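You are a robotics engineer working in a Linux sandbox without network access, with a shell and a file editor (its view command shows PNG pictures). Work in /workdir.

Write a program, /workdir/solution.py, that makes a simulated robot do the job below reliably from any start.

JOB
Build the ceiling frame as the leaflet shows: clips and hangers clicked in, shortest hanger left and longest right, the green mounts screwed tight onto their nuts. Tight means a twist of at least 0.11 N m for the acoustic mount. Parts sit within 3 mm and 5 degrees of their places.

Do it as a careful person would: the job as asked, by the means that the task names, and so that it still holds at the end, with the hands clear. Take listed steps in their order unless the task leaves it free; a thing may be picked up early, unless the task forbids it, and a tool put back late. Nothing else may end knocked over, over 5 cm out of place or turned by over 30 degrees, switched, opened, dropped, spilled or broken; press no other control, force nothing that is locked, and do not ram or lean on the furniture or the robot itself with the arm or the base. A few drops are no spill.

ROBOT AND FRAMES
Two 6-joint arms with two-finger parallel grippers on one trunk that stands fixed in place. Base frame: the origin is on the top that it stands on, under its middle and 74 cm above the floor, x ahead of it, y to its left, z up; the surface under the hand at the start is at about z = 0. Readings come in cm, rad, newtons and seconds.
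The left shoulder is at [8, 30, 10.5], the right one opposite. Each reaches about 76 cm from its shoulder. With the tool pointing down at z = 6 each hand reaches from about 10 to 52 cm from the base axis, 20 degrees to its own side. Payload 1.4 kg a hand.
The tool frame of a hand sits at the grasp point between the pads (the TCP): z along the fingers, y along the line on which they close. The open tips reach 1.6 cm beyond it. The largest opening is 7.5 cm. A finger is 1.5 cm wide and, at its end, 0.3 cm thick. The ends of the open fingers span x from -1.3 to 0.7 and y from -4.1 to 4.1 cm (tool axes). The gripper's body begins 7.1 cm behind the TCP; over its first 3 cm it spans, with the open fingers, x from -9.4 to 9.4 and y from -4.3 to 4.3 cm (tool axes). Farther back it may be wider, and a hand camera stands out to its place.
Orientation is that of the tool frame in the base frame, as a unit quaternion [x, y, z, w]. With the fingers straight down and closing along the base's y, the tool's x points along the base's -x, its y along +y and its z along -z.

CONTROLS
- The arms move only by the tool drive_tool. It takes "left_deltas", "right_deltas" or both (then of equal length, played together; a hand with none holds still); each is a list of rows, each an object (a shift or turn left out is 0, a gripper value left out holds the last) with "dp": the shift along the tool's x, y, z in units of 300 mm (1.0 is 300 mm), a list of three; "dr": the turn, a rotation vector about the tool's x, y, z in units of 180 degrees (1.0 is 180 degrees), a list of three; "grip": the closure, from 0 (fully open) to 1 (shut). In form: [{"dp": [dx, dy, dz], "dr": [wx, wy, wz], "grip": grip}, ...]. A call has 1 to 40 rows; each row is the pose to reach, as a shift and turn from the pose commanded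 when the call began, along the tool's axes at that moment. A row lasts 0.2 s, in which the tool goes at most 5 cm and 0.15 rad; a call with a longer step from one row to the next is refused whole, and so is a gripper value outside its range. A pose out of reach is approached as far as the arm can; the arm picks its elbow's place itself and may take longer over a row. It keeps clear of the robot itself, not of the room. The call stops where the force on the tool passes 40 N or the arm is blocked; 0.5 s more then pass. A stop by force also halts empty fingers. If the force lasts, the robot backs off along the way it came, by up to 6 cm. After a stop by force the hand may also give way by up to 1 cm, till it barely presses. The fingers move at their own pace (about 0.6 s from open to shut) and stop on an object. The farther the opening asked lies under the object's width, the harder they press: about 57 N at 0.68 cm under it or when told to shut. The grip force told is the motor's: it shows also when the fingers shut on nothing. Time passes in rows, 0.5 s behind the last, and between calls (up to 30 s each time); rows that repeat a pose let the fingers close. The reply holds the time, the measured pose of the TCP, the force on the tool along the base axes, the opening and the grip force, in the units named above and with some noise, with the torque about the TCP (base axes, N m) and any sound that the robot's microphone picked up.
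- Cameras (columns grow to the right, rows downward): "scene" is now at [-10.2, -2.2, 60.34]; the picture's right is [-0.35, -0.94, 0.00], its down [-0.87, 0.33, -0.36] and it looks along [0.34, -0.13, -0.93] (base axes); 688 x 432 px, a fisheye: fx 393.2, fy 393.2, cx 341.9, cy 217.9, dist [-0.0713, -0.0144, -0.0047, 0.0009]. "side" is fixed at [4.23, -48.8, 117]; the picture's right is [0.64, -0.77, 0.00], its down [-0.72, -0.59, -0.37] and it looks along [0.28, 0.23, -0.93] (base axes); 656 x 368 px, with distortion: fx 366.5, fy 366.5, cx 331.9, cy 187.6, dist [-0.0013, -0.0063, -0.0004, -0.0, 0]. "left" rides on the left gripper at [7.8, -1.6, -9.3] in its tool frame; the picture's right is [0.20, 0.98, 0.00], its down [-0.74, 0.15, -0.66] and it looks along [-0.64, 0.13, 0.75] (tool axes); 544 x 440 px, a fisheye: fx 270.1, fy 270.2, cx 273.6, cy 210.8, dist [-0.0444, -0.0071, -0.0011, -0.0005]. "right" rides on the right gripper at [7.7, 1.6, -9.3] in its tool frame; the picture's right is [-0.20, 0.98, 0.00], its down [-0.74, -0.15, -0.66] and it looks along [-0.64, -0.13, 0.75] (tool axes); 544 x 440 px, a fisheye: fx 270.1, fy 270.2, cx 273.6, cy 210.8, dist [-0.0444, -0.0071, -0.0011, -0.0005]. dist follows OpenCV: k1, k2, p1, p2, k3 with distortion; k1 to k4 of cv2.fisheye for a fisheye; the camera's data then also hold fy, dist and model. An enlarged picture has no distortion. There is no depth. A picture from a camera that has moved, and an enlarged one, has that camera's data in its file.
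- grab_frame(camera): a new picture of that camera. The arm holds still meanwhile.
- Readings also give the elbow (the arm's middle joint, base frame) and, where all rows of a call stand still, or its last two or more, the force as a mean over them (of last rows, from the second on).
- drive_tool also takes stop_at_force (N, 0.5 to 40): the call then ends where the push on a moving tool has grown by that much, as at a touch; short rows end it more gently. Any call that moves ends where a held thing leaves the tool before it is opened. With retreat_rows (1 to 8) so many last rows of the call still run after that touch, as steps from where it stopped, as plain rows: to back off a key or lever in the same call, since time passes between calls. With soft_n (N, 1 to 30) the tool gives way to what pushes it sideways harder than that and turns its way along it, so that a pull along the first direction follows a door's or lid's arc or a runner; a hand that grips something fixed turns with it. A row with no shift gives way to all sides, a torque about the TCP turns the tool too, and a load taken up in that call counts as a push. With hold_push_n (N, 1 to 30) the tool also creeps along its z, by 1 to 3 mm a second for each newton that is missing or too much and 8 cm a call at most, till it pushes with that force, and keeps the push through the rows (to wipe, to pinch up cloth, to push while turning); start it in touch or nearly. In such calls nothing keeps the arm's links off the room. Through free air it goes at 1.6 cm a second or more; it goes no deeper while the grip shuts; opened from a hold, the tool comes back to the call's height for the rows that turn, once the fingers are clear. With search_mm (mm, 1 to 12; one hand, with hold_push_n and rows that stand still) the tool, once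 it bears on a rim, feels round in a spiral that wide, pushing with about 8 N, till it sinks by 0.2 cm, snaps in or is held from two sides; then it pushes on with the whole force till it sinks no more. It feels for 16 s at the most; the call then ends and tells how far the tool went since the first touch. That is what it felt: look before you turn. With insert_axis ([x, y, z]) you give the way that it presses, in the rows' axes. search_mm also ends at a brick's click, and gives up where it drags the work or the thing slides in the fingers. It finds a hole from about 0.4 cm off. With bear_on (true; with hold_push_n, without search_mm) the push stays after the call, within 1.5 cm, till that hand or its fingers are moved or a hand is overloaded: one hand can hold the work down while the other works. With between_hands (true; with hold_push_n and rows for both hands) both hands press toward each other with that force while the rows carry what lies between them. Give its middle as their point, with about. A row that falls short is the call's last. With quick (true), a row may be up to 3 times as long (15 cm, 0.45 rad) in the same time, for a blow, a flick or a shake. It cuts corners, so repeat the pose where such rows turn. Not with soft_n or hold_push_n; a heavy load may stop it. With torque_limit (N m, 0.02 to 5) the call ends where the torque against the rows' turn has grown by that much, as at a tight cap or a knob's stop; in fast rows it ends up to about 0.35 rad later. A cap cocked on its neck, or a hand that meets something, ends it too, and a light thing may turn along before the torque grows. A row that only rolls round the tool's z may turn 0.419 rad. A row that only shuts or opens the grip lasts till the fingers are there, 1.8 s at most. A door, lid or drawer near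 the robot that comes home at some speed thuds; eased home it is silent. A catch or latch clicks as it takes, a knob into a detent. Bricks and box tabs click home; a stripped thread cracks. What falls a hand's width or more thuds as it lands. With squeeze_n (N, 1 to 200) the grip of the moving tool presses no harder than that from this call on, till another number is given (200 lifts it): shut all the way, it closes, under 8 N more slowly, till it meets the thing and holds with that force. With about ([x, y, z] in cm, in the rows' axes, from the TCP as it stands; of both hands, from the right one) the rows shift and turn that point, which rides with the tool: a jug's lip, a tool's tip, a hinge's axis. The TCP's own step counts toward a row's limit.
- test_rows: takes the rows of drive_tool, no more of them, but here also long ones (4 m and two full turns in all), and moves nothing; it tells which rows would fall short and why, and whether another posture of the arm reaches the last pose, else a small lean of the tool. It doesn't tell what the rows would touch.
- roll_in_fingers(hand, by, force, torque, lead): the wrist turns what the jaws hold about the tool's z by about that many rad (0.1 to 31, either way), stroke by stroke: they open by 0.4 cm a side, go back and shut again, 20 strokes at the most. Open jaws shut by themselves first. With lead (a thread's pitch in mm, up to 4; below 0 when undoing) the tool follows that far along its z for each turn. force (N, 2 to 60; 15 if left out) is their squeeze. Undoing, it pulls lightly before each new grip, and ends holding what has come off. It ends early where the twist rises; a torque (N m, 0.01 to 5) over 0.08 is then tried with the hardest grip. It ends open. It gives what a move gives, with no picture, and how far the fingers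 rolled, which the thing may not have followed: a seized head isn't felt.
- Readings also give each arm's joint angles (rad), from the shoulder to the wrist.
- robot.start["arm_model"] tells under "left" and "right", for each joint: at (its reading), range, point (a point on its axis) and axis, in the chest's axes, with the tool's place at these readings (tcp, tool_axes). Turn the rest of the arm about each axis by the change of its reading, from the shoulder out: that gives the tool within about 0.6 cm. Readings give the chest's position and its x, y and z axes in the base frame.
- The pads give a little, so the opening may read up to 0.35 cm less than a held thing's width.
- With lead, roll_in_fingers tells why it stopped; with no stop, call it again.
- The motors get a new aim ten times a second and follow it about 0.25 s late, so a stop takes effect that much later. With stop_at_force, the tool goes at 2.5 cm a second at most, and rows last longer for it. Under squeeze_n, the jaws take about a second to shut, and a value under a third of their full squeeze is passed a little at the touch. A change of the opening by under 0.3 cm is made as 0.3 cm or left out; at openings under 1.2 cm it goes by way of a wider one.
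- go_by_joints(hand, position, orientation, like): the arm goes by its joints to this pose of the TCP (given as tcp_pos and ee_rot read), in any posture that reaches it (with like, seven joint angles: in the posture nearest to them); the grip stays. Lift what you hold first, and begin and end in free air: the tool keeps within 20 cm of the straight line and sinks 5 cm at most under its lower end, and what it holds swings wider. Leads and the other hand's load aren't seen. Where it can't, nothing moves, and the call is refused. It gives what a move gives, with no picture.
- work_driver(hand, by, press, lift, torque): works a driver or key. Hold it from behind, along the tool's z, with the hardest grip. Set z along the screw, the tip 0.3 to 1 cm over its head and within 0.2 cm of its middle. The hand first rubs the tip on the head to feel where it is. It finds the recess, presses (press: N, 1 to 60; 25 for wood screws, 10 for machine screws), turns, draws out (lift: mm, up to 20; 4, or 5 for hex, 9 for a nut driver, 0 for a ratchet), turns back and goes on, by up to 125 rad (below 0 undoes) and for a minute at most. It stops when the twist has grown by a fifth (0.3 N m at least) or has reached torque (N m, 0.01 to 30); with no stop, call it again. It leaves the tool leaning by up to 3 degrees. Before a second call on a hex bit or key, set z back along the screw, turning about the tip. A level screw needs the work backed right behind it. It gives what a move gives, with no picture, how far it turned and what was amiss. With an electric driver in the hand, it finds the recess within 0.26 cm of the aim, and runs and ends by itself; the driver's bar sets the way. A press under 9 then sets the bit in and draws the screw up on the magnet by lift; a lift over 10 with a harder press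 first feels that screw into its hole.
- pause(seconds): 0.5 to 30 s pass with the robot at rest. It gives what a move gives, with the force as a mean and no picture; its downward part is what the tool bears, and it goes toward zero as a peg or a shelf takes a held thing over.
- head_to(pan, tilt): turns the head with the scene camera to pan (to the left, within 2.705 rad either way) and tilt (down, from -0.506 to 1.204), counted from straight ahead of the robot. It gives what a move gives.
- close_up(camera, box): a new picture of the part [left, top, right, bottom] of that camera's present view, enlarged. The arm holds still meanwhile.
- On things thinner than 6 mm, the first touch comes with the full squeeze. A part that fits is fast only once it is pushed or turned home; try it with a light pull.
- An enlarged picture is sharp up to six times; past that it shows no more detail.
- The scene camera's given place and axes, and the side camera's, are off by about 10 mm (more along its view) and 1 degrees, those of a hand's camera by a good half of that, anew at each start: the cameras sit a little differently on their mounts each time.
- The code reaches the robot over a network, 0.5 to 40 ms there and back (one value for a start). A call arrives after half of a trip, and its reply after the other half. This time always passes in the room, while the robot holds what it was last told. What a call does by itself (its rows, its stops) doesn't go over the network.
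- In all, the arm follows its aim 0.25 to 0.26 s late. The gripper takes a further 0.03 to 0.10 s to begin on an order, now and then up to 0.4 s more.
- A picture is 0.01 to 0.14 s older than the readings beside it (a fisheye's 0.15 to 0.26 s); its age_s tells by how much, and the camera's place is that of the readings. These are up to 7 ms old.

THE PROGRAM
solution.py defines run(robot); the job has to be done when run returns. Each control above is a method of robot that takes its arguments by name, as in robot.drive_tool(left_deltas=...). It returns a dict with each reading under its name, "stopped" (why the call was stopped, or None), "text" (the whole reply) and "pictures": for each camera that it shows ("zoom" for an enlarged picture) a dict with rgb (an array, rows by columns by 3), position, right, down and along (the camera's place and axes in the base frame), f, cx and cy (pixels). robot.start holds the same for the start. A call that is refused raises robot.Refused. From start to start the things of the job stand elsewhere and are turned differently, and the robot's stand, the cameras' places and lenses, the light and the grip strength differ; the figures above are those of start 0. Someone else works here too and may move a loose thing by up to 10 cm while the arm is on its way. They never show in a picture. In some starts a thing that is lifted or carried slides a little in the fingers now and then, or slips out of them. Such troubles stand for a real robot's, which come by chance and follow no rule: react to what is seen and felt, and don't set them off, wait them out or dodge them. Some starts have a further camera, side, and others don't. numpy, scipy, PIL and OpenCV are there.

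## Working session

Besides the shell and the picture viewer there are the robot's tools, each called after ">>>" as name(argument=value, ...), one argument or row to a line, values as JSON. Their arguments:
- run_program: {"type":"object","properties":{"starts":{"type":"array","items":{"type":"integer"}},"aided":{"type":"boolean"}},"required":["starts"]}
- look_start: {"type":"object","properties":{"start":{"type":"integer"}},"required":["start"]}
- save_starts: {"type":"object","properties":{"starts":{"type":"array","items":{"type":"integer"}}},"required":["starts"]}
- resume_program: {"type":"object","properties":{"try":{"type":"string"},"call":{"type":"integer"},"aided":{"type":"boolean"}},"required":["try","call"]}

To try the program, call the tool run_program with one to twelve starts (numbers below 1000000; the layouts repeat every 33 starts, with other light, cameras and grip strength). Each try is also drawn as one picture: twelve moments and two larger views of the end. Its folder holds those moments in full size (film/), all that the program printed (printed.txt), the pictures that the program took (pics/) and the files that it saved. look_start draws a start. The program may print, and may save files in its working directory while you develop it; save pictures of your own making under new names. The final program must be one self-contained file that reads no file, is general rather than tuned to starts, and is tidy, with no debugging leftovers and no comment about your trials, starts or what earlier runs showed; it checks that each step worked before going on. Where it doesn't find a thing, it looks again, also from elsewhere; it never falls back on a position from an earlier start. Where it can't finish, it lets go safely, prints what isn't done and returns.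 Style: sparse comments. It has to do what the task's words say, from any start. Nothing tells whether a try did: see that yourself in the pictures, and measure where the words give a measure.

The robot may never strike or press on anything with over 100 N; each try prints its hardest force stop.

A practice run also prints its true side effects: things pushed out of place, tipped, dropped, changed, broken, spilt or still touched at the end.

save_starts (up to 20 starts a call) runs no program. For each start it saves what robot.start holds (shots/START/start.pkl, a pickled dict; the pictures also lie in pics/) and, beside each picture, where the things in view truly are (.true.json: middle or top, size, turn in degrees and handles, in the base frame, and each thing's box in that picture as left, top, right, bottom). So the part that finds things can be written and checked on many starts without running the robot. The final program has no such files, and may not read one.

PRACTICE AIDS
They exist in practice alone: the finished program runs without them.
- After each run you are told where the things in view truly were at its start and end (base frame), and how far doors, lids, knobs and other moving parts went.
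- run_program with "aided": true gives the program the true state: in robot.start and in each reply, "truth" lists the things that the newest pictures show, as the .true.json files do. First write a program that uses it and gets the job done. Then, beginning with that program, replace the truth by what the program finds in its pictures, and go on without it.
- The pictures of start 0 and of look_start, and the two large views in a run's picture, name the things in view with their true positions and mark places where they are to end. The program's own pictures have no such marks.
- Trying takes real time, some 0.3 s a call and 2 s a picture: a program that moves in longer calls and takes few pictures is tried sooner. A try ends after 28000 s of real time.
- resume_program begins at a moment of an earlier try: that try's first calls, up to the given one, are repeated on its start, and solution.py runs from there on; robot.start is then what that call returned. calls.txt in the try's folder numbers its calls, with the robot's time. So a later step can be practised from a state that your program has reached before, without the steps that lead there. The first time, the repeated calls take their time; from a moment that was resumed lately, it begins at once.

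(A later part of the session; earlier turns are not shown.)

View /workdir/out/gone547.png

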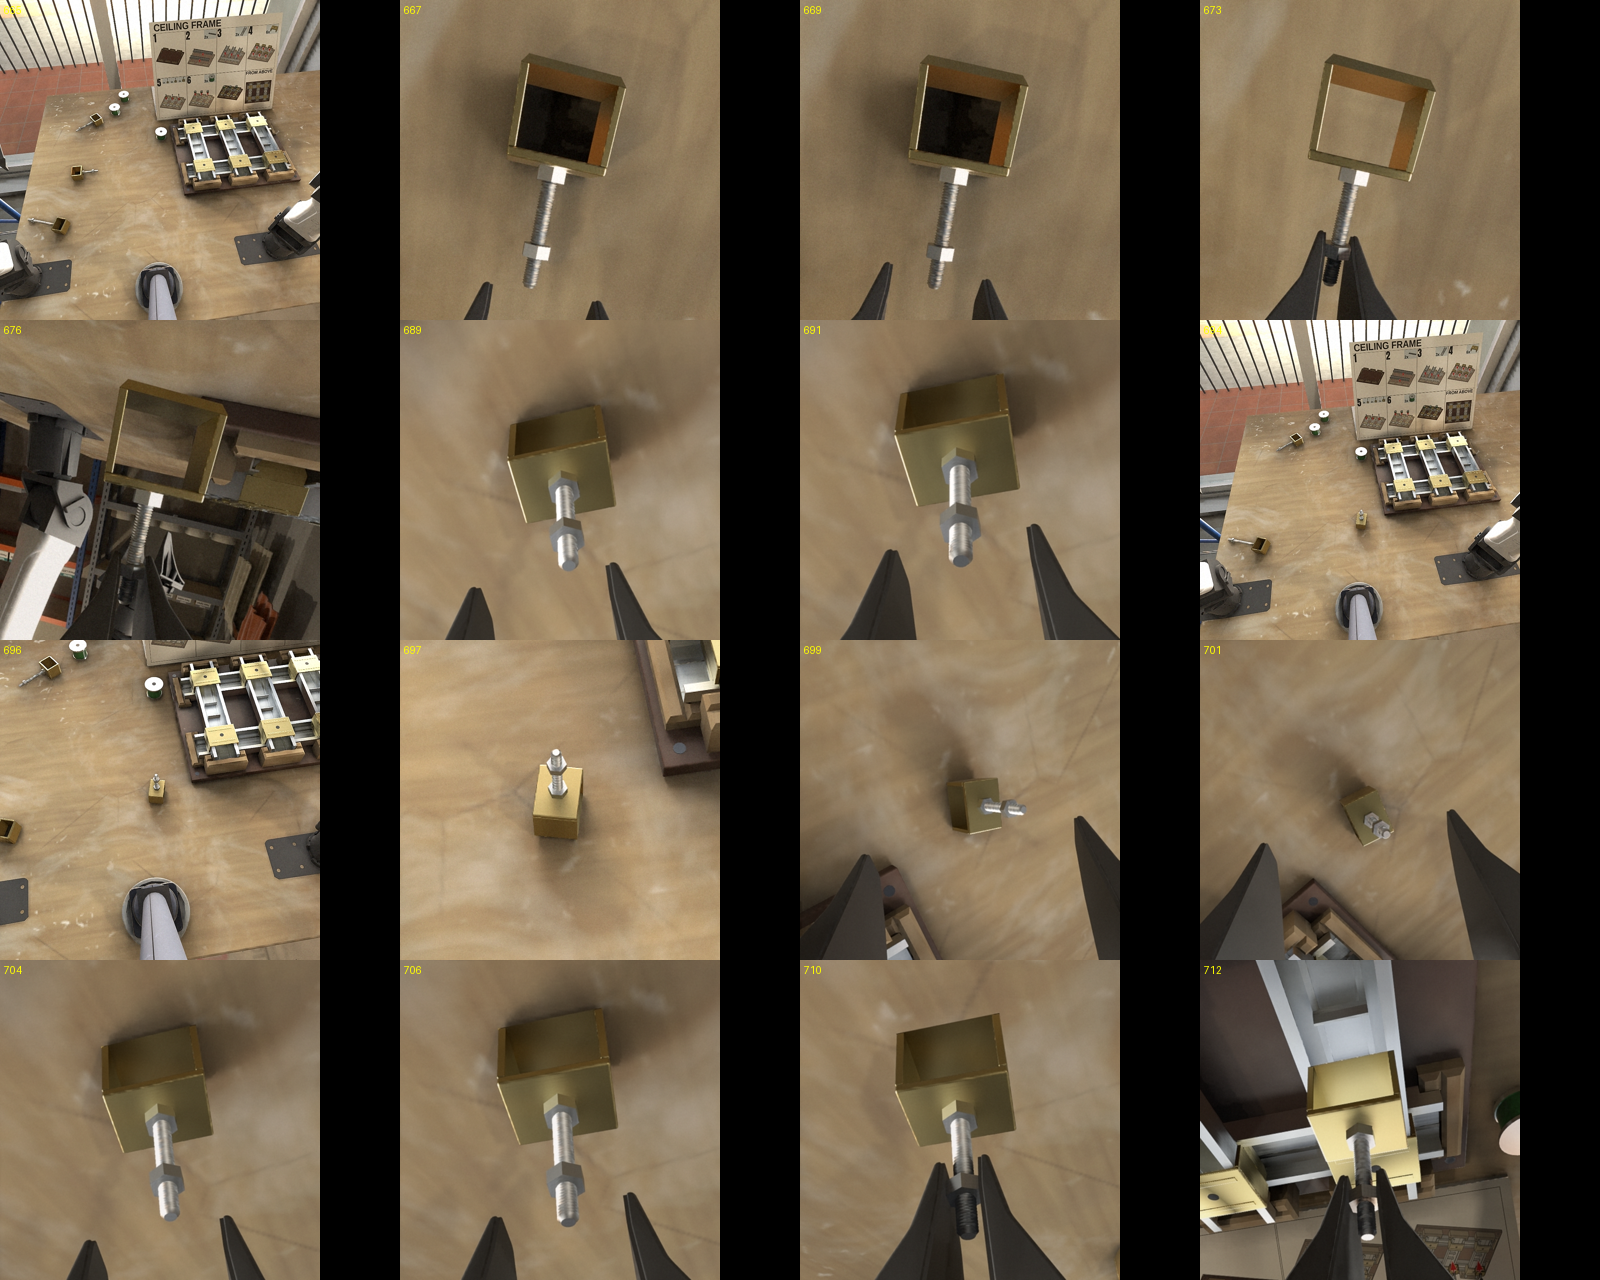

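>>> run_program(
  starts=[548,549,550,551,552,553,554,555,556,557,558,559],
  aided=false,
)

```text
start 548: the program ran to its end; ended at 2030 s after 1227 calls; force stops 0; side effects: none; picture: runs/057_start548/film.png
truly, at the start (base frame, cm): long channel middle [34.1, -48.3, 0.9], turned 1.0 degrees; long channel middle [47.0, -58.8, 0.9], turned 0.0 degrees; short channel middle [30.6, -3.7, 0.9], turned -5.0 degrees; short channel middle [33.4, 5.2, 0.9], turned -3.0 degrees; short channel middle [33.0, 12.5, 0.9], turned -1.0 degrees; saddle clip middle [14.3, -64.1, 1.6], turned -9.0 degrees; saddle clip middle [19.0, -76.2, 1.6], turned -6.0 degrees; saddle clip middle [22.8, -68.5, 1.6], turned -145.0 degrees; saddle clip middle [36.9, -75.9, 1.6], turned 160.0 degrees; saddle clip middle [39.4, -67.2, 1.6], turned -114.0 degrees; saddle clip middle [54.0, -77.4, 1.6], turned -96.0 degrees; short hanger middle [31.5, 22.6, 1.3], turned -85.0 degrees; medium hanger middle [43.5, 20.7, 1.3], turned -126.0 degrees; long hanger middle [12.5, 11.5, 1.0], turned -85.0 degrees; acoustic mount middle [52.4, -1.8, 1.5], turned -94.0 degrees; acoustic mount middle [52.3, 15.5, 1.5], turned -25.0 degrees
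truly, at the end (base frame, cm): long channel middle [28.8, -27.0, 2.1], turned 90.0 degrees; long channel middle [43.2, -27.0, 2.1], turned -90.0 degrees; short channel middle [36.0, -27.0, 3.9], turned 0.0 degrees; short channel middle [36.0, -37.5, 3.9], turned 0.0 degrees; short channel middle [36.0, -16.5, 3.9], turned 0.0 degrees; saddle clip middle [28.9, -37.5, 3.5], turned 90.0 degrees; saddle clip middle [43.2, -27.0, 3.5], turned 89.0 degrees; saddle clip middle [28.8, -27.0, 3.5], turned -90.0 degrees; saddle clip middle [43.2, -37.5, 3.5], turned -90.0 degrees; saddle clip middle [28.8, -16.5, 3.5], turned -90.0 degrees; saddle clip middle [43.2, -16.5, 3.5], turned -90.0 degrees; short hanger middle [36.0, -16.5, 7.0], turned 0.0 degrees; medium hanger middle [36.0, -27.0, 8.0], turned 0.0 degrees; long hanger middle [36.0, -37.5, 9.0], turned 0.0 degrees; acoustic mount middle [36.0, -16.5, 11.0], turned -94.0 degrees; acoustic mount middle [36.0, -27.0, 13.0], turned -150.0 degrees
Setback: the long channel does not go in
Setback: the short channel does not go in
Setback: the clip is gone
Setback: the clip does not go in
Setback: the mount does not go in
The ceiling frame is built.

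start 549: the program ran to its end; ended at 1937 s after 1197 calls; force stops 0; side effects: none; picture: runs/057_start549/film.png
truly, at the start (base frame, cm): long channel middle [34.9, -51.0, 0.9], turned 1.0 degrees; long channel middle [41.0, -58.3, 0.9], turned 0.0 degrees; short channel middle [34.2, 1.7, 0.9], turned -178.0 degrees; short channel middle [10.4, 6.7, 0.9], turned 99.0 degrees; short channel middle [28.1, 9.1, 0.9], turned -4.0 degrees; saddle clip middle [23.9, -69.5, 1.6], turned -92.0 degrees; saddle clip middle [11.0, -80.3, 1.6], turned 46.0 degrees; saddle clip middle [20.6, -61.0, 1.6], turned -123.0 degrees; saddle clip middle [30.0, -83.3, 1.6], turned 63.0 degrees; saddle clip middle [53.8, -73.2, 1.6], turned -82.0 degrees; saddle clip middle [45.6, -72.8, 1.6], turned 174.0 degrees; short hanger middle [37.1, 26.6, 1.3], turned 129.0 degrees; medium hanger middle [49.7, 20.9, 1.3], turned 31.0 degrees; long hanger middle [17.7, 29.0, 1.0], turned 115.0 degrees; acoustic mount middle [53.1, -1.1, 1.5], turned -29.0 degrees; acoustic mount middle [52.0, 10.0, 1.5], turned -176.0 degrees
truly, at the end (base frame, cm): long channel middle [28.9, -27.0, 2.1], turned 90.0 degrees; long channel middle [43.2, -27.0, 2.1], turned 90.0 degrees; short channel middle [36.0, -27.0, 3.9], turned 180.0 degrees; short channel middle [36.0, -16.5, 3.9], turned 0.0 degrees; short channel middle [36.0, -37.5, 3.9], turned 0.0 degrees; saddle clip middle [28.9, -37.5, 3.5], turned -90.0 degrees; saddle clip middle [43.2, -27.0, 3.5], turned 90.0 degrees; saddle clip middle [28.9, -27.0, 3.5], turned -90.0 degrees; saddle clip middle [28.9, -16.5, 3.5], turned 90.0 degrees; saddle clip middle [43.2, -16.5, 3.5], turned -90.0 degrees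; saddle clip middle [43.2, -37.5, 3.5], turned 90.0 degrees; short hanger middle [36.0, -16.5, 7.0], turned 0.0 degrees; medium hanger middle [36.0, -27.0, 8.0], turned 180.0 degrees; long hanger middle [36.0, -37.5, 9.0], turned -1.0 degrees; acoustic mount middle [36.0, -16.5, 11.0], turned -59.0 degrees; acoustic mount middle [36.0, -27.0, 13.0], turned 6.0 degrees
Setback: the fingers do not get to the clip
Setback: the fingers do not get to the clip
The ceiling frame is built.

start 550: the program ran to its end; ended at 1983 s after 1194 calls; force stops 0; side effects: none; picture: runs/057_start550/film.png
truly, at the start (base frame, cm): long channel middle [34.7, -29.4, 0.9], turned -2.0 degrees; long channel middle [34.5, -39.0, 0.9], turned -6.0 degrees; short channel middle [10.5, 4.2, 0.9], turned -82.0 degrees; short channel middle [39.4, 49.1, 0.9], turned 10.0 degrees; short channel middle [33.3, 19.8, 0.9], turned 165.0 degrees; saddle clip middle [23.6, -53.1, 1.6], turned 21.0 degrees; saddle clip middle [16.1, -58.4, 1.6], turned -81.0 degrees; saddle clip middle [32.6, -48.4, 1.6], turned -16.0 degrees; saddle clip middle [28.0, -62.5, 1.6], turned 40.0 degrees; saddle clip middle [47.1, -59.2, 1.6], turned 133.0 degrees; saddle clip middle [49.2, -50.6, 1.6], turned -78.0 degrees; short hanger middle [33.9, 37.6, 1.3], turned 18.0 degrees; medium hanger middle [50.4, 40.6, 1.3], turned -97.0 degrees; long hanger middle [22.1, 32.9, 1.0], turned -152.0 degrees; acoustic mount middle [50.9, 14.6, 1.5], turned -110.0 degrees; acoustic mount middle [45.7, 31.1, 1.5], turned -156.0 degrees
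truly, at the end (base frame, cm): long channel middle [28.9, -7.0, 2.1], turned 90.0 degrees; long channel middle [43.3, -7.0, 2.1], turned 90.0 degrees; short channel middle [36.0, -17.5, 3.9], turned 180.0 degrees; short channel middle [36.0, -7.0, 3.9], turned 0.0 degrees; short channel middle [36.1, 3.5, 3.9], turned 180.0 degrees; saddle clip middle [28.9, -7.0, 3.5], turned 90.0 degrees; saddle clip middle [43.3, -17.5, 3.5], turned -90.0 degrees; saddle clip middle [28.9, -17.5, 3.5], turned 90.0 degrees; saddle clip middle [28.8, 3.5, 3.5], turned 90.0 degrees; saddle clip middle [43.3, 3.5, 3.5], turned 90.0 degrees; saddle clip middle [43.3, -7.0, 3.5], turned -90.0 degrees; short hanger middle [36.1, 3.5, 7.0], turned -180.0 degrees; medium hanger middle [36.0, -7.0, 8.0], turned 0.0 degrees; long hanger middle [36.0, -17.5, 9.0], turned 0.0 degrees; acoustic mount middle [36.1, 3.5, 11.0], turned -149.0 degrees; acoustic mount middle [36.0, -7.0, 13.0], turned -129.0 degrees
Setback: the clip does not go in
Setback: the clip is gone
The ceiling frame is built.

start 551: the program ran to its end; ended at 1866 s after 1166 calls; force stops 0; side effects: none; picture: runs/057_start551/film.png
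truly, at the start (base frame, cm): long channel middle [31.9, -40.0, 0.9], turned 2.0 degrees; long channel middle [44.7, -49.3, 0.9], turned -175.0 degrees; short channel middle [29.8, 7.4, 0.9], turned -2.0 degrees; short channel middle [35.0, 15.2, 0.9], turned 4.0 degrees; short channel middle [33.0, 22.5, 0.9], turned -1.0 degrees; saddle clip middle [12.1, -57.5, 1.6], turned -60.0 degrees; saddle clip middle [18.2, -68.2, 1.6], turned 141.0 degrees; saddle clip middle [20.2, -53.4, 1.6], turned -97.0 degrees; saddle clip middle [44.4, -69.0, 1.6], turned -16.0 degrees; saddle clip middle [39.4, -59.7, 1.6], turned -93.0 degrees; saddle clip middle [28.4, -65.5, 1.6], turned -2.0 degrees; short hanger middle [35.1, 36.8, 1.3], turned 45.0 degrees; medium hanger middle [55.0, 24.1, 1.3], turned 102.0 degrees; long hanger middle [20.0, 31.6, 1.0], turned -162.0 degrees; acoustic mount middle [45.9, 6.5, 1.5], turned -99.0 degrees; acoustic mount middle [59.9, 13.0, 1.5], turned 87.0 degrees
truly, at the end (base frame, cm): long channel middle [43.2, -17.0, 2.1], turned 90.0 degrees; long channel middle [28.8, -17.0, 2.1], turned -90.0 degrees; short channel middle [36.0, -27.5, 3.9], turned 0.0 degrees; short channel middle [36.0, -6.5, 3.9], turned 0.0 degrees; short channel middle [36.0, -17.0, 3.9], turned 180.0 degrees; saddle clip middle [28.8, -27.5, 3.5], turned 90.0 degrees; saddle clip middle [28.8, -6.5, 3.5], turned -90.0 degrees; saddle clip middle [28.8, -17.0, 3.5], turned -90.0 degrees; saddle clip middle [43.2, -6.5, 3.5], turned -90.0 degrees; saddle clip middle [43.2, -17.0, 3.5], turned -90.0 degrees; saddle clip middle [43.2, -27.5, 3.5], turned 90.0 degrees; short hanger middle [36.0, -6.5, 7.0], turned -1.0 degrees; medium hanger middle [36.0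, -17.0, 8.0], turned -1.0 degrees; long hanger middle [36.0, -27.5, 9.0], turned 0.0 degrees; acoustic mount middle [36.0, -6.5, 11.0], turned -96.0 degrees; acoustic mount middle [36.0, -17.0, 13.0], turned -23.0 degrees
Setback: the long channel does not go in
The ceiling frame is built.

start 552: the program ran to its end; ended at 2187 s after 1351 calls; force stops 0; side effects: none; picture: runs/057_start552/film.png
truly, at the start (base frame, cm): long channel middle [25.0, 2.5, 0.9], turned 161.0 degrees; long channel middle [33.9, -9.8, 0.9], turned -2.0 degrees; short channel middle [36.5, 46.1, 0.9], turned 0.0 degrees; short channel middle [33.9, 54.3, 0.9], turned -2.0 degrees; short channel middle [35.3, 63.6, 0.9], turned 10.0 degrees; saddle clip middle [16.1, -17.8, 1.6], turned -99.0 degrees; saddle clip middle [24.4, -23.2, 1.6], turned -34.0 degrees; saddle clip middle [36.0, -17.7, 1.6], turned -102.0 degrees; saddle clip middle [25.3, -30.7, 1.6], turned 165.0 degrees; saddle clip middle [59.2, -19.4, 1.6], turned 163.0 degrees; saddle clip middle [50.7, -30.3, 1.6], turned 164.0 degrees; short hanger middle [21.1, 73.7, 1.3], turned -81.0 degrees; medium hanger middle [35.9, 77.0, 1.3], turned 51.0 degrees; long hanger middle [7.2, 69.1, 1.0], turned 13.0 degrees; acoustic mount middle [62.8, 48.7, 1.5], turned 163.0 degrees; acoustic mount middle [50.4, 52.8, 1.5], turned 72.0 degrees
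truly, at the end (base frame, cm): long channel middle [28.8, 23.0, 2.1], turned 90.0 degrees; long channel middle [43.1, 23.0, 2.1], turned -90.0 degrees; short channel middle [36.0, 23.0, 3.9], turned 0.0 degrees; short channel middle [36.0, 12.5, 3.9], turned 0.0 degrees; short channel middle [36.0, 33.5, 3.9], turned 0.0 degrees; saddle clip middle [43.1, 33.5, 3.5], turned -89.0 degrees; saddle clip middle [28.8, 23.0, 3.5], turned -90.0 degrees; saddle clip middle [28.8, 33.5, 3.5], turned -91.0 degrees; saddle clip middle [28.8, 12.5, 3.5], turned 90.0 degrees; saddle clip middle [43.1, 12.5, 3.5], turned -90.0 degrees; saddle clip middle [43.1, 23.0, 3.5], turned 90.0 degrees; short hanger middle [36.0, 33.5, 7.0], turned 180.0 degrees; medium hanger middle [36.0, 23.0, 8.0], turned 0.0 degrees; long hanger middle [36.0, 12.5, 9.0], turned 0.0 degrees; acoustic mount middle [36.0, 33.5, 11.0], turned 146.0 degrees; acoustic mount middle [36.0, 23.0, 13.0], turned 41.0 degrees
Setback: the left hand has met something
Setback: the short channel does not go in
Setback: the clip does not go in
Setback: the clip does not click in
The ceiling frame is built.

start 553: the program ran to its end; ended at 1950 s after 1128 calls; force stops 0; side effects: none; picture: runs/057_start553/film.png
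truly, at the start (base frame, cm): long channel middle [29.1, -28.8, 0.9], turned -4.0 degrees; long channel middle [35.5, -38.4, 0.9], turned 3.0 degrees; short channel middle [8.9, 11.0, 0.9], turned -12.0 degrees; short channel middle [33.1, 22.4, 0.9], turned -9.0 degrees; short channel middle [33.8, 34.8, 0.9], turned 2.0 degrees; saddle clip middle [24.9, -51.4, 1.6], turned 135.0 degrees; saddle clip middle [16.3, -59.3, 1.6], turned 155.0 degrees; saddle clip middle [33.2, -48.1, 1.6], turned -166.0 degrees; saddle clip middle [33.2, -57.2, 1.6], turned -175.0 degrees; saddle clip middle [40.9, -56.8, 1.6], turned 98.0 degrees; saddle clip middle [50.1, -54.1, 1.6], turned -171.0 degrees; short hanger middle [32.5, 41.0, 3.8], turned 0.0 degrees; medium hanger middle [35.8, 49.6, 1.3], turned -110.0 degrees; long hanger middle [24.9, 45.6, 1.0], turned -118.0 degrees; acoustic mount middle [43.8, 14.0, 1.5], turned -113.0 degrees; acoustic mount middle [58.9, 23.0, 1.5], turned 36.0 degrees
truly, at the end (base frame, cm): long channel middle [43.2, -7.0, 2.1], turned 90.0 degrees; long channel middle [28.8, -7.0, 2.1], turned 90.0 degrees; short channel middle [36.0, -17.5, 3.9], turned 0.0 degrees; short channel middle [36.1, 3.5, 3.9], turned 0.0 degrees; short channel middle [36.0, -7.0, 3.9], turned 0.0 degrees; saddle clip middle [28.8, -17.5, 3.5], turned -90.0 degrees; saddle clip middle [28.8, -7.0, 3.5], turned -90.0 degrees; saddle clip middle [43.2, -17.5, 3.5], turned -89.0 degrees; saddle clip middle [28.8, 3.5, 3.5], turned 90.0 degrees; saddle clip middle [43.2, -7.0, 3.5], turned 89.0 degrees; saddle clip middle [43.3, 3.5, 3.5], turned -90.0 degrees; short hanger middle [36.1, 3.5, 7.0], turned 0.0 degrees; medium hanger middle [36.0, -7.0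, 8.0], turned 0.0 degrees; long hanger middle [36.0, -17.5, 9.0], turned 0.0 degrees; acoustic mount middle [36.1, 3.5, 11.0], turned 66.0 degrees; acoustic mount middle [36.0, -7.0, 13.0], turned 2.0 degrees
Setback: the long channel does not go in
Setback: the clip does not go in
The ceiling frame is built.

start 554: the program ran to its end; ended at 3120 s after 1741 calls; force stops 0; side effects: none; picture: runs/057_start554/film.png
truly, at the start (base frame, cm): long channel middle [34.5, -30.8, 0.9], turned 5.0 degrees; long channel middle [36.7, -39.6, 0.9], turned 2.0 degrees; short channel middle [25.1, 17.1, 0.9], turned 3.0 degrees; short channel middle [33.0, 25.3, 0.9], turned -2.0 degrees; short channel middle [24.3, 33.2, 0.9], turned 177.0 degrees; saddle clip middle [13.2, -45.3, 1.6], turned -5.0 degrees; saddle clip middle [9.7, -54.6, 1.6], turned -104.0 degrees; saddle clip middle [32.5, -47.5, 1.6], turned -90.0 degrees; saddle clip middle [21.5, -49.2, 1.6], turned 1.0 degrees; saddle clip middle [38.3, -47.7, 1.6], turned 92.0 degrees; saddle clip middle [31.3, -56.9, 1.6], turned 126.0 degrees; short hanger middle [21.1, 48.5, 1.3], turned 151.0 degrees; medium hanger middle [46.9, 44.3, 1.3], turned -176.0 degrees; acoustic mount middle [43.3, 15.9, 1.5], turned 82.0 degrees; acoustic mount middle [59.1, 21.7, 1.5], turned -119.0 degrees; acoustic mount middle [66.2, 25.7, 1.5], turned 23.0 degrees
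truly, at the end (base frame, cm): long channel middle [28.8, -7.0, 2.1], turned 90.0 degrees; long channel middle [43.2, -7.0, 2.1], turned 90.0 degrees; short channel middle [36.0, -7.0, 3.9], turned 0.0 degrees; short channel middle [36.1, 3.5, 3.9], turned 0.0 degrees; short channel middle [36.0, -17.5, 3.9], turned 180.0 degrees; saddle clip middle [43.2, 3.5, 3.5], turned -91.0 degrees; saddle clip middle [28.8, -17.5, 3.5], turned -89.0 degrees; saddle clip middle [43.2, -17.5, 3.5], turned -89.0 degrees; saddle clip middle [28.8, -7.0, 3.5], turned 91.0 degrees; saddle clip middle [28.8, 3.5, 3.5], turned 90.0 degrees; saddle clip middle [43.2, -7.0, 3.5], turned 90.0 degrees; short hanger middle [36.1, 3.5, 7.0], turned 179.0 degrees; medium hanger middle [36.0, -7.0, 8.0], turned 179.0 degrees; long hanger middle [36.0, -17.5, 9.0], turned 180.0 degrees; acoustic mount middle [36.1, 3.5, 11.0], turned 142.0 degrees; acoustic mount middle [36.0, -7.0, 13.0], turned 120.0 degrees
Setback: the long channel does not go in
Setback: the long channel does not go in
Setback: the short channel is gone
Setback: the short channel does not go in
Setback: the medium hanger is gone
Setback: the long hanger is gone
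The ceiling frame is built.

start 555: the program ran to its end; ended at 881 s after 298 calls; force stops 0; side effects: none; picture: runs/057_start555/film.png
truly, at the start (base frame, cm): long channel middle [35.7, -39.8, 0.9], turned 2.0 degrees; long channel middle [41.7, -48.1, 0.9], turned 0.0 degrees; short channel middle [26.6, 6.5, 0.9], turned 4.0 degrees; short channel middle [32.9, 15.6, 0.9], turned 0.0 degrees; short channel middle [33.0, 22.5, 0.9], turned -1.0 degrees; saddle clip middle [10.0, -47.4, 1.6], turned -13.0 degrees; saddle clip middle [15.4, -61.8, 1.6], turned -172.0 degrees; saddle clip middle [31.9, -56.7, 1.6], turned -90.0 degrees; saddle clip middle [26.9, -64.9, 1.6], turned 152.0 degrees; saddle clip middle [47.2, -58.9, 1.6], turned -125.0 degrees; saddle clip middle [37.5, -69.0, 1.6], turned -120.0 degrees; short hanger middle [37.7, 34.0, 1.3], turned 42.0 degrees; medium hanger middle [51.3, 31.5, 1.3], turned -81.0 degrees; long hanger middle [25.7, 31.4, 1.0], turned -19.0 degrees; acoustic mount middle [48.0, 4.6, 1.5], turned -168.0 degrees; acoustic mount middle [58.7, 11.5, 1.5], turned 119.0 degrees
truly, at the end (base frame, cm): long channel middle [36.9, -39.7, 0.9], turned 2.0 degrees; long channel middle [17.7, -40.7, 0.9], turned -75.0 degrees; short channel middle [26.6, 6.5, 0.9], turned 4.0 degrees; short channel middle [32.9, 15.6, 0.9], turned 0.0 degrees; short channel middle [33.0, 22.5, 0.9], turned -1.0 degrees; saddle clip middle [10.0, -47.4, 1.6], turned -13.0 degrees; saddle clip middle [15.4, -61.8, 1.6], turned -172.0 degrees; saddle clip middle [31.9, -56.7, 1.6], turned -90.0 degrees; saddle clip middle [26.9, -64.9, 1.6], turned 152.0 degrees; saddle clip middle [47.2, -58.9,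 1.6], turned -125.0 degrees; saddle clip middle [37.5, -69.0, 1.6], turned -120.0 degrees; short hanger middle [37.7, 34.0, 1.3], turned 42.0 degrees; medium hanger middle [51.3, 31.5, 1.3], turned -81.0 degrees; long hanger middle [25.7, 31.4, 1.0], turned -19.0 degrees; acoustic mount middle [48.0, 4.6, 1.5], turned -168.0 degrees; acoustic mount middle [58.7, 11.5, 1.5], turned 119.0 degrees
Setback: the long channel is gone
Setback: the long channel is gone
Setback: the left arm does not get through
Setback: the left arm does not get through
Setback: the left arm does not get through
Setback: the left arm does not get through
Setback: the left arm does not get through
Setback: the left arm does not get through
Setback: the left arm does not get through
Setback: the left arm does not get through
Setback: the left arm does not get through
Setback: the left arm does not get through
Setback: the left arm does not get through
Setback: the left arm does not get through
Setback: the left arm does not get through
Setback: the left arm does not get through
Setback: the left arm does not get through
Setback: the left arm does not get through
Setback: the left arm does not get through
Setback: the left arm does not get through
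Setback: the left arm does not get through
Setback: the left arm does not get through
Setback: the left arm does not get through
Setback: the left arm does not get through
Setback: the left arm does not get through
Setback: the left arm does not get through
Setback: the left arm does not get through
Not done: long channel, long channel, short channel, short channel, short channel, clip, clip, clip, clip, clip, clip, short hanger, medium hanger, long hanger, mount, mount, mount

start 556: the program ran to its end; ended at 2044 s after 1231 calls; force stops 0; side effects: none; picture: runs/057_start556/film.png
truly, at the start (base frame, cm): long channel middle [24.6, -9.8, 0.9], turned 5.0 degrees; long channel middle [28.9, -18.3, 0.9], turned 2.0 degrees; short channel middle [32.5, 35.6, 0.9], turned 0.0 degrees; short channel middle [22.3, 42.9, 0.9], turned -177.0 degrees; short channel middle [33.8, 50.9, 0.9], turned 2.0 degrees; saddle clip middle [26.8, -28.5, 1.6], turned -59.0 degrees; saddle clip middle [26.2, -38.5, 1.6], turned 17.0 degrees; saddle clip middle [35.0, -29.6, 1.6], turned 58.0 degrees; saddle clip middle [47.0, -35.7, 1.6], turned 104.0 degrees; saddle clip middle [52.5, -16.1, 1.6], turned 14.0 degrees; saddle clip middle [38.6, -38.4, 1.6], turned -25.0 degrees; short hanger middle [35.0, 63.1, 1.3], turned -126.0 degrees; medium hanger middle [46.9, 61.9, 1.3], turned -111.0 degrees; long hanger middle [15.3, 61.2, 1.0], turned 93.0 degrees; acoustic mount middle [67.1, 40.6, 1.5], turned -177.0 degrees; acoustic mount middle [49.9, 39.0, 1.5], turned -89.0 degrees
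truly, at the end (base frame, cm): long channel middle [28.8, 13.0, 2.1], turned 90.0 degrees; long channel middle [43.2, 13.0, 2.1], turned 90.0 degrees; short channel middle [36.0, 13.0, 3.9], turned 0.0 degrees; short channel middle [36.0, 23.5, 3.9], turned 180.0 degrees; short channel middle [36.0, 2.5, 3.9], turned 0.0 degrees; saddle clip middle [43.2, 23.5, 3.5], turned -90.0 degrees; saddle clip middle [28.8, 13.0, 3.5], turned 89.0 degrees; saddle clip middle [28.8, 2.5, 3.5], turned 90.0 degrees; saddle clip middle [43.2, 2.5, 3.5], turned 91.0 degrees; saddle clip middle [43.2, 13.0, 3.5], turned 90.0 degrees; saddle clip middle [28.8, 23.5, 3.5], turned 90.0 degrees; short hanger middle [36.0, 23.5, 7.0], turned 179.0 degrees; medium hanger middle [36.0, 13.0, 8.0], turned 0.0 degrees; long hanger middle [36.0, 2.5, 9.0], turned -180.0 degrees; acoustic mount middle [36.0, 23.5, 11.0], turned -100.0 degrees; acoustic mount middle [36.0, 13.0, 13.0], turned -127.0 degrees
Setback: the mount does not go in
The ceiling frame is built.

start 557: the program ran to its end; ended at 1968 s after 1156 calls; force stops 0; side effects: none; picture: runs/057_start557/film.png
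truly, at the start (base frame, cm): long channel middle [31.5, -15.5, 0.9], turned 0.0 degrees; long channel middle [40.9, -23.4, 0.9], turned 0.0 degrees; short channel middle [25.1, 31.5, 0.9], turned 4.0 degrees; short channel middle [24.8, 40.7, 0.9], turned 0.0 degrees; short channel middle [28.0, 47.5, 0.9], turned -1.0 degrees; saddle clip middle [20.0, -26.2, 1.6], turned 93.0 degrees; saddle clip middle [18.8, -43.2, 1.6], turned 95.0 degrees; saddle clip middle [31.3, -34.9, 1.6], turned -13.0 degrees; saddle clip middle [25.5, -46.4, 1.6], turned -73.0 degrees; saddle clip middle [44.3, -34.7, 1.6], turned 122.0 degrees; saddle clip middle [40.5, -47.0, 1.6], turned 7.0 degrees; short hanger middle [33.4, 62.2, 1.3], turned 27.0 degrees; medium hanger middle [46.6, 45.9, 1.3], turned 133.0 degrees; long hanger middle [3.7, 54.9, 1.0], turned -94.0 degrees; acoustic mount middle [53.6, 35.9, 1.5], turned 88.0 degrees; acoustic mount middle [60.7, 37.6, 1.5], turned -28.0 degrees
truly, at the end (base frame, cm): long channel middle [23.8, 8.0, 2.1], turned 90.0 degrees; long channel middle [38.2, 8.0, 2.1], turned -90.0 degrees; short channel middle [31.0, 8.0, 3.9], turned 0.0 degrees; short channel middle [31.0, 18.5, 3.9], turned 0.0 degrees; short channel middle [31.0, -2.5, 3.9], turned 0.0 degrees; saddle clip middle [38.2, 18.5, 3.5], turned -91.0 degrees; saddle clip middle [23.8, 8.0, 3.5], turned 90.0 degrees; saddle clip middle [23.8, 18.5, 3.5], turned -90.0 degrees; saddle clip middle [23.8, -2.5, 3.5], turned -89.0 degrees; saddle clip middle [38.1, -2.5, 3.5], turned 90.0 degrees; saddle clip middle [38.2, 8.0, 3.5], turned 91.0 degrees; short hanger middle [31.0, 18.5, 7.0], turned 180.0 degrees; medium hanger middle [31.0, 8.0, 8.0], turned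 180.0 degrees; long hanger middle [31.0, -2.5, 9.0], turned -180.0 degrees; acoustic mount middle [31.0, 18.5, 11.0], turned 63.0 degrees; acoustic mount middle [31.0, 8.0, 13.0], turned -85.0 degrees
Setback: the short channel does not go in
The ceiling frame is built.

start 558: the program ran to its end; ended at 2311 s after 1435 calls; force stops 0; side effects: none; picture: runs/057_start558/film.png
truly, at the start (base frame, cm): long channel middle [32.3, 0.9, 0.9], turned -7.0 degrees; long channel middle [35.6, -7.6, 0.9], turned 1.0 degrees; short channel middle [30.7, 45.2, 0.9], turned 4.0 degrees; short channel middle [35.6, 53.0, 0.9], turned 4.0 degrees; short channel middle [11.1, 69.9, 0.9], turned -99.0 degrees; saddle clip middle [16.9, -15.6, 1.6], turned 40.0 degrees; saddle clip middle [26.1, -30.0, 1.6], turned -101.0 degrees; saddle clip middle [36.6, -17.4, 1.6], turned 65.0 degrees; saddle clip middle [26.8, -17.4, 1.6], turned -88.0 degrees; saddle clip middle [50.5, -17.8, 1.6], turned -178.0 degrees; saddle clip middle [47.2, -27.3, 1.6], turned -59.0 degrees; short hanger middle [23.8, 63.7, 1.3], turned -5.0 degrees; medium hanger middle [41.7, 70.9, 1.3], turned 94.0 degrees; long hanger middle [24.9, 78.6, 1.0], turned 12.0 degrees; acoustic mount middle [47.9, 44.1, 1.5], turned -113.0 degrees; acoustic mount middle [52.4, 57.4, 1.5], turned 35.0 degrees
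truly, at the end (base frame, cm): long channel middle [28.9, 23.0, 2.1], turned -90.0 degrees; long channel middle [43.2, 23.0, 2.1], turned -90.0 degrees; short channel middle [36.0, 33.5, 3.9], turned 0.0 degrees; short channel middle [36.0, 23.0, 3.9], turned 0.0 degrees; short channel middle [36.0, 12.5, 3.9], turned 180.0 degrees; saddle clip middle [28.9, 23.0, 3.5], turned 91.0 degrees; saddle clip middle [28.9, 12.5, 3.5], turned 90.0 degrees; saddle clip middle [43.2, 33.5, 3.5], turned 90.0 degrees; saddle clip middle [43.2, 23.0, 3.5], turned 90.0 degrees; saddle clip middle [28.9, 33.5, 3.5], turned -90.0 degrees; saddle clip middle [43.2, 12.5, 3.5], turned -89.0 degrees; short hanger middle [36.0, 33.5, 7.0], turned 180.0 degrees; medium hanger middle [36.0, 23.0, 8.0], turned 0.0 degrees; long hanger middle [36.0, 12.5, 9.0], turned 0.0 degrees; acoustic mount middle [36.0, 33.5, 11.0], turned -116.0 degrees; acoustic mount middle [36.0, 23.0, 13.0], turned 9.0 degrees
Setback: the long channel does not go in
Setback: the clip does not go in
Setback: the clip does not go in
Setback: the clip is gone
Setback: the clip does not go in
Setback: the clip does not go in
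Setback: the mount does not go in
The ceiling frame is built.

start 559: the program ran to its end; ended at 1967 s after 1172 calls; force stops 0; side effects: none; picture: runs/057_start559/film.png
truly, at the start (base frame, cm): long channel middle [23.6, 0.1, 0.9], turned -176.0 degrees; long channel middle [38.2, -9.0, 0.9], turned 0.0 degrees; short channel middle [29.3, 45.8, 0.9], turned 0.0 degrees; short channel middle [26.6, 53.4, 0.9], turned -179.0 degrees; short channel middle [27.6, 70.2, 0.9], turned 89.0 degrees; saddle clip middle [14.5, -15.2, 1.6], turned -76.0 degrees; saddle clip middle [19.5, -23.7, 1.6], turned -105.0 degrees; saddle clip middle [41.2, -21.2, 1.6], turned -114.0 degrees; saddle clip middle [29.4, -28.1, 1.6], turned 27.0 degrees; saddle clip middle [58.5, -18.6, 1.6], turned 132.0 degrees; saddle clip middle [54.3, -27.4, 1.6], turned 16.0 degrees; short hanger middle [35.3, 76.5, 1.3], turned 59.0 degrees; medium hanger middle [42.7, 69.7, 1.3], turned -70.0 degrees; long hanger middle [14.3, 73.9, 1.0], turned -122.0 degrees; acoustic mount middle [49.9, 54.4, 1.5], turned 142.0 degrees; acoustic mount middle [46.8, 46.4, 1.5], turned -167.0 degrees
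truly, at the end (base frame, cm): long channel middle [28.8, 23.0, 2.1], turned 90.0 degrees; long channel middle [43.2, 23.0, 2.1], turned -90.0 degrees; short channel middle [36.0, 33.5, 3.9], turned 0.0 degrees; short channel middle [36.0, 23.0, 3.9], turned 180.0 degrees; short channel middle [36.0, 12.5, 3.9], turned 0.0 degrees; saddle clip middle [28.8, 33.5, 3.5], turned -91.0 degrees; saddle clip middle [28.8, 23.0, 3.5], turned -90.0 degrees; saddle clip middle [43.1, 33.5, 3.5], turned 90.0 degrees; saddle clip middle [28.9, 12.5, 3.5], turned 90.0 degrees; saddle clip middle [43.2, 12.5, 3.5], turned -90.0 degrees; saddle clip middle [43.2, 23.0, 3.5], turned 90.0 degrees; short hanger middle [36.0, 33.5, 7.0], turned 0.0 degrees; medium hanger middle [36.0, 23.0, 8.0], turned 180.0 degrees; long hanger middle [36.0, 12.5, 9.0], turned 180.0 degrees; acoustic mount middle [36.0, 33.5, 11.0], turned 117.0 degrees; acoustic mount middle [36.0, 23.0, 13.0], turned 154.0 degrees
Setback: the mount does not go in
The ceiling frame is built.
```

```bash
cd /workdir; cmp solution.py /tmp/solution_clean2.py && echo same; cat runs/057_start555/calls.txt | tr '\n' ';' | cut -c1-7000; echo; ls src dev
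```

```text
same
1 1.6 s drive_tool;2 3.1 s drive_tool;3 4.5 s head_to;4 4.5 s close_up;5 6.7 s head_to;6 6.7 s close_up;7 9.3 s drive_tool;8 10.6 s head_to;9 10.6 s close_up;10 16.7 s close_up;11 17.7 s close_up;12 19.3 s close_up;13 19.6 s close_up;14 20.0 s close_up;15 20.9 s close_up;16 22.7 s head_to;17 22.8 s close_up;18 27.8 s close_up;19 28.6 s close_up;20 29.7 s close_up;21 30.6 s close_up;22 33.4 s head_to;23 33.5 s close_up;24 36.8 s close_up;25 37.1 s close_up;26 37.5 s close_up;27 40.4 s close_up;28 42.3 s head_to;29 42.3 s close_up;30 42.7 s close_up;31 44.3 s head_to;32 44.3 s close_up;33 44.8 s close_up;34 45.1 s close_up;35 47.4 s head_to;36 47.4 s close_up;37 47.9 s close_up;38 49.5 s head_to;39 49.5 s close_up;40 50.0 s close_up;41 51.8 s head_to;42 51.8 s close_up;43 52.1 s close_up;44 53.7 s head_to;45 53.8 s close_up;46 54.2 s close_up;47 57.6 s drive_tool;48 57.6 s close_up;49 58.1 s close_up;50 62.0 s drive_tool;51 62.1 s close_up;52 62.7 s close_up;53 69.6 s drive_tool;54 69.6 s close_up;55 73.2 s drive_tool;56 73.3 s close_up;57 79.1 s drive_tool;58 79.2 s close_up;59 82.6 s drive_tool;60 82.7 s close_up;61 83.5 s close_up;62 85.9 s drive_tool;63 86.0 s close_up;64 88.5 s drive_tool;65 88.6 s close_up;66 89.5 s close_up;67 92.3 s drive_tool;68 92.3 s close_up;69 92.7 s close_up;70 95.3 s drive_tool;71 95.3 s close_up;72 98.1 s drive_tool;73 98.2 s close_up;74 101.2 s drive_tool;75 103.8 s drive_tool;76 103.8 s close_up;77 104.4 s close_up;78 108.5 s drive_tool;79 108.5 s close_up;80 109.1 s close_up;81 113.4 s drive_tool;82 113.5 s close_up;83 119.7 s drive_tool;84 119.7 s close_up;85 123.5 s drive_tool;86 123.5 s close_up;87 125.6 s drive_tool;88 125.6 s close_up;89 127.9 s drive_tool;90 127.9 s close_up;91 128.2 s close_up;92 131.2 s drive_tool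;93 131.2 s close_up;94 131.6 s close_up;95 131.9 s close_up;96 132.3 s close_up;97 132.6 s close_up;98 132.9 s close_up;99 134.7 s drive_tool;100 134.7 s close_up;101 135.1 s close_up;102 137.3 s drive_tool;103 137.3 s close_up;104 139.1 s drive_tool;105 139.1 s close_up;106 141.9 s drive_tool;107 141.9 s close_up;108 142.2 s close_up;109 142.9 s close_up;110 143.7 s close_up;111 144.1 s close_up;112 147.9 s drive_tool;113 153.3 s drive_tool;114 153.4 s close_up;115 153.7 s close_up;116 154.1 s close_up;117 154.5 s close_up;118 155.0 s close_up;119 162.9 s drive_tool;120 162.9 s close_up;121 163.3 s close_up;122 165.0 s drive_tool;123 165.1 s close_up;124 169.9 s drive_tool;125 171.1 s head_to;126 171.2 s close_up;127 173.8 s drive_tool;128 173.8 s close_up;129 177.5 s drive_tool;130 178.4 s drive_tool;131 178.5 s close_up;132 181.8 s drive_tool;133 182.7 s drive_tool;134 184.2 s drive_tool;135 185.9 s drive_tool;136 188.6 s drive_tool;137 189.6 s head_to;138 189.6 s close_up;139 191.0 s head_to;140 191.0 s close_up;141 191.1 s close_up;142 195.3 s drive_tool;143 195.3 s close_up;144 201.4 s drive_tool;145 201.4 s close_up;146 235.4 s drive_tool;147 235.4 s close_up;148 238.7 s drive_tool;149 238.8 s close_up;150 242.0 s drive_tool;151 243.7 s drive_tool;152 245.2 s drive_tool;153 245.3 s close_up;154 249.3 s drive_tool;155 249.3 s close_up;156 250.7 s drive_tool;157 251.9 s drive_tool;158 252.8 s drive_tool;159 253.8 s drive_tool;160 254.7 s drive_tool;161 255.7 s drive_tool;162 256.6 s drive_tool;163 257.6 s drive_tool;164 258.7 s drive_tool;165 260.5 s drive_tool;166 262.1 s drive_tool;167 263.2 s head_to;168 263.3 s close_up;169 265.9 s drive_tool;170 265.9 s close_up;171 270.5 s drive_tool;172 271.6 s head_to;173 271.6 s close_up;174 272.9 s head_to;175 272.9 s close_up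;176 273.0 s close_up;177 276.2 s drive_tool;178 276.3 s close_up;179 277.5 s drive_tool;180 277.6 s close_up;181 310.9 s drive_tool;182 311.0 s close_up;183 313.7 s drive_tool;184 313.7 s close_up;185 318.6 s drive_tool;186 325.9 s drive_tool;187 326.0 s close_up;188 330.6 s drive_tool;189 330.7 s close_up;190 337.8 s drive_tool;191 343.2 s drive_tool;192 343.9 s drive_tool;193 344.7 s drive_tool;194 347.4 s drive_tool;195 350.5 s drive_tool;196 353.3 s drive_tool;197 356.0 s drive_tool;198 358.7 s drive_tool;199 369.7 s drive_tool;200 372.2 s drive_tool;201 372.3 s close_up;202 376.8 s drive_tool;203 384.2 s drive_tool;204 387.4 s drive_tool;205 393.4 s drive_tool;206 396.0 s drive_tool;207 402.8 s drive_tool;208 402.8 s close_up;209 407.5 s drive_tool;210 414.6 s drive_tool;211 421.5 s drive_tool;212 428.6 s drive_tool;213 430.3 s drive_tool;214 436.8 s drive_tool;215 443.5 s drive_tool;216 450.1 s drive_tool;217 452.0 s drive_tool;218 458.8 s drive_tool;219 465.3 s drive_tool;220 472.0 s drive_tool;221 473.9 s drive_tool;222 480.8 s drive_tool;223 487.6 s drive_tool;224 494.1 s drive_tool;225 496.1 s drive_tool;226 503.5 s drive_tool;227 510.2 s drive_tool;228 517.6 s drive_tool;229 519.6 s drive_tool;230 526.4 s drive_tool;231 533.1 s drive_tool;232 540.0 s drive_tool;233 541.8 s drive_tool;234 548.2 s drive_tool;235 555.2 s drive_tool;236 561.5 s drive_tool;237 563.2 s drive_tool;238 569.7 s drive_tool;239 576.2 s drive_tool;240 582.6 s drive_tool;241 584.4 s drive_tool;242 591.1 s drive_tool;243 597.7 s drive_tool;244 604.4 s drive_tool;245 606.3 s drive_tool;246 613.5 s drive_tool;247 620.3 s drive_tool;248 627.2 s drive_tool;249 629.1 s drive_tool;250 633.2 s drive_tool;251 637.7 s drive_tool;252 642.0 s drive_tool;253 643.9 s drive_tool;254 650.3 s drive_tool;255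 657.2 s drive_tool;256 663.9 s drive_tool;257 665.8 s drive_tool;258 672.1 s drive_tool;259 678.7 s drive_tool;260 685.3 s drive_tool;261 687.3 s drive_tool;262 692.1 s drive_tool;263 697.0 s drive_tool;264 701.7 s drive_tool;265 703.6 s drive_tool;266 711.0 s drive_tool;267 718.0 s drive_tool;268 725.2 s drive_tool;269 727.2 s drive_tool;270 734.2 s drive_tool;271 741.5 s drive_tool;272 749.0 s drive_tool;273 751.2 s drive_tool;274 758.5 s drive_tool;275 765.5 s drive_tool;276 772.6 s drive_tool;277 774.6 s drive_tool;278 781.6 s drive_tool;279 788.5 s drive_tool;280 795.4 s drive_tool;281 797.2 s drive_tool;282 803.7 s drive_tool;283 810.2 s drive_tool;284 816.4 s drive_tool;285 818.3 s drive_tool;286 822.5 s drive_tool;287 826.7 s drive_tool;288 830.8 s drive_tool;289 832.5 s drive_tool;290 839.2 s drive_tool;291 846.2 s drive_tool;292 853.0 s drive_tool;293 854.9 s drive_tool;294 861.0 s drive_tool;295 868.0 s drive_tool;296 874.9 s drive_tool;297 875.7 s drive_tool;298 881.5 s drive_tool;

dev:
bench.py
bench2.py
bench3.py
build.py
cad.py
cad_board.py
cad_board2.py
cad_clip2.py
cad_f.py
cad_f2.py
cad_f3.py
cad_parts.py
cal1.py
cal2.py
cal3.py
cmp.py
debug.py
drops.py
ed.py
ends.py
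env.py
fits.py
geo0.py
gone.sh
leaf.py
lg.sh
mon.sh
mont.py
rect_f.py
refit.py
sim.py
t_carry.py
t_carry2.py
t_chg.py
t_diff.py
t_exam.py
t_fall.py
t_hand.py
t_looks.py
t_mounts.py
t_obj.py
t_odd.py
t_plan.py
t_seam.py
t_snatch.py
t_spot.py
t_survey.py
t_truth.py
t_why.py
u.py
unused.py

src:
00_geometry.py
10_models.py
20_vision.py
30_kinematics.py
40_arm.py
50_table.py
60_planning.py
70_job.py
80_skills.py
```

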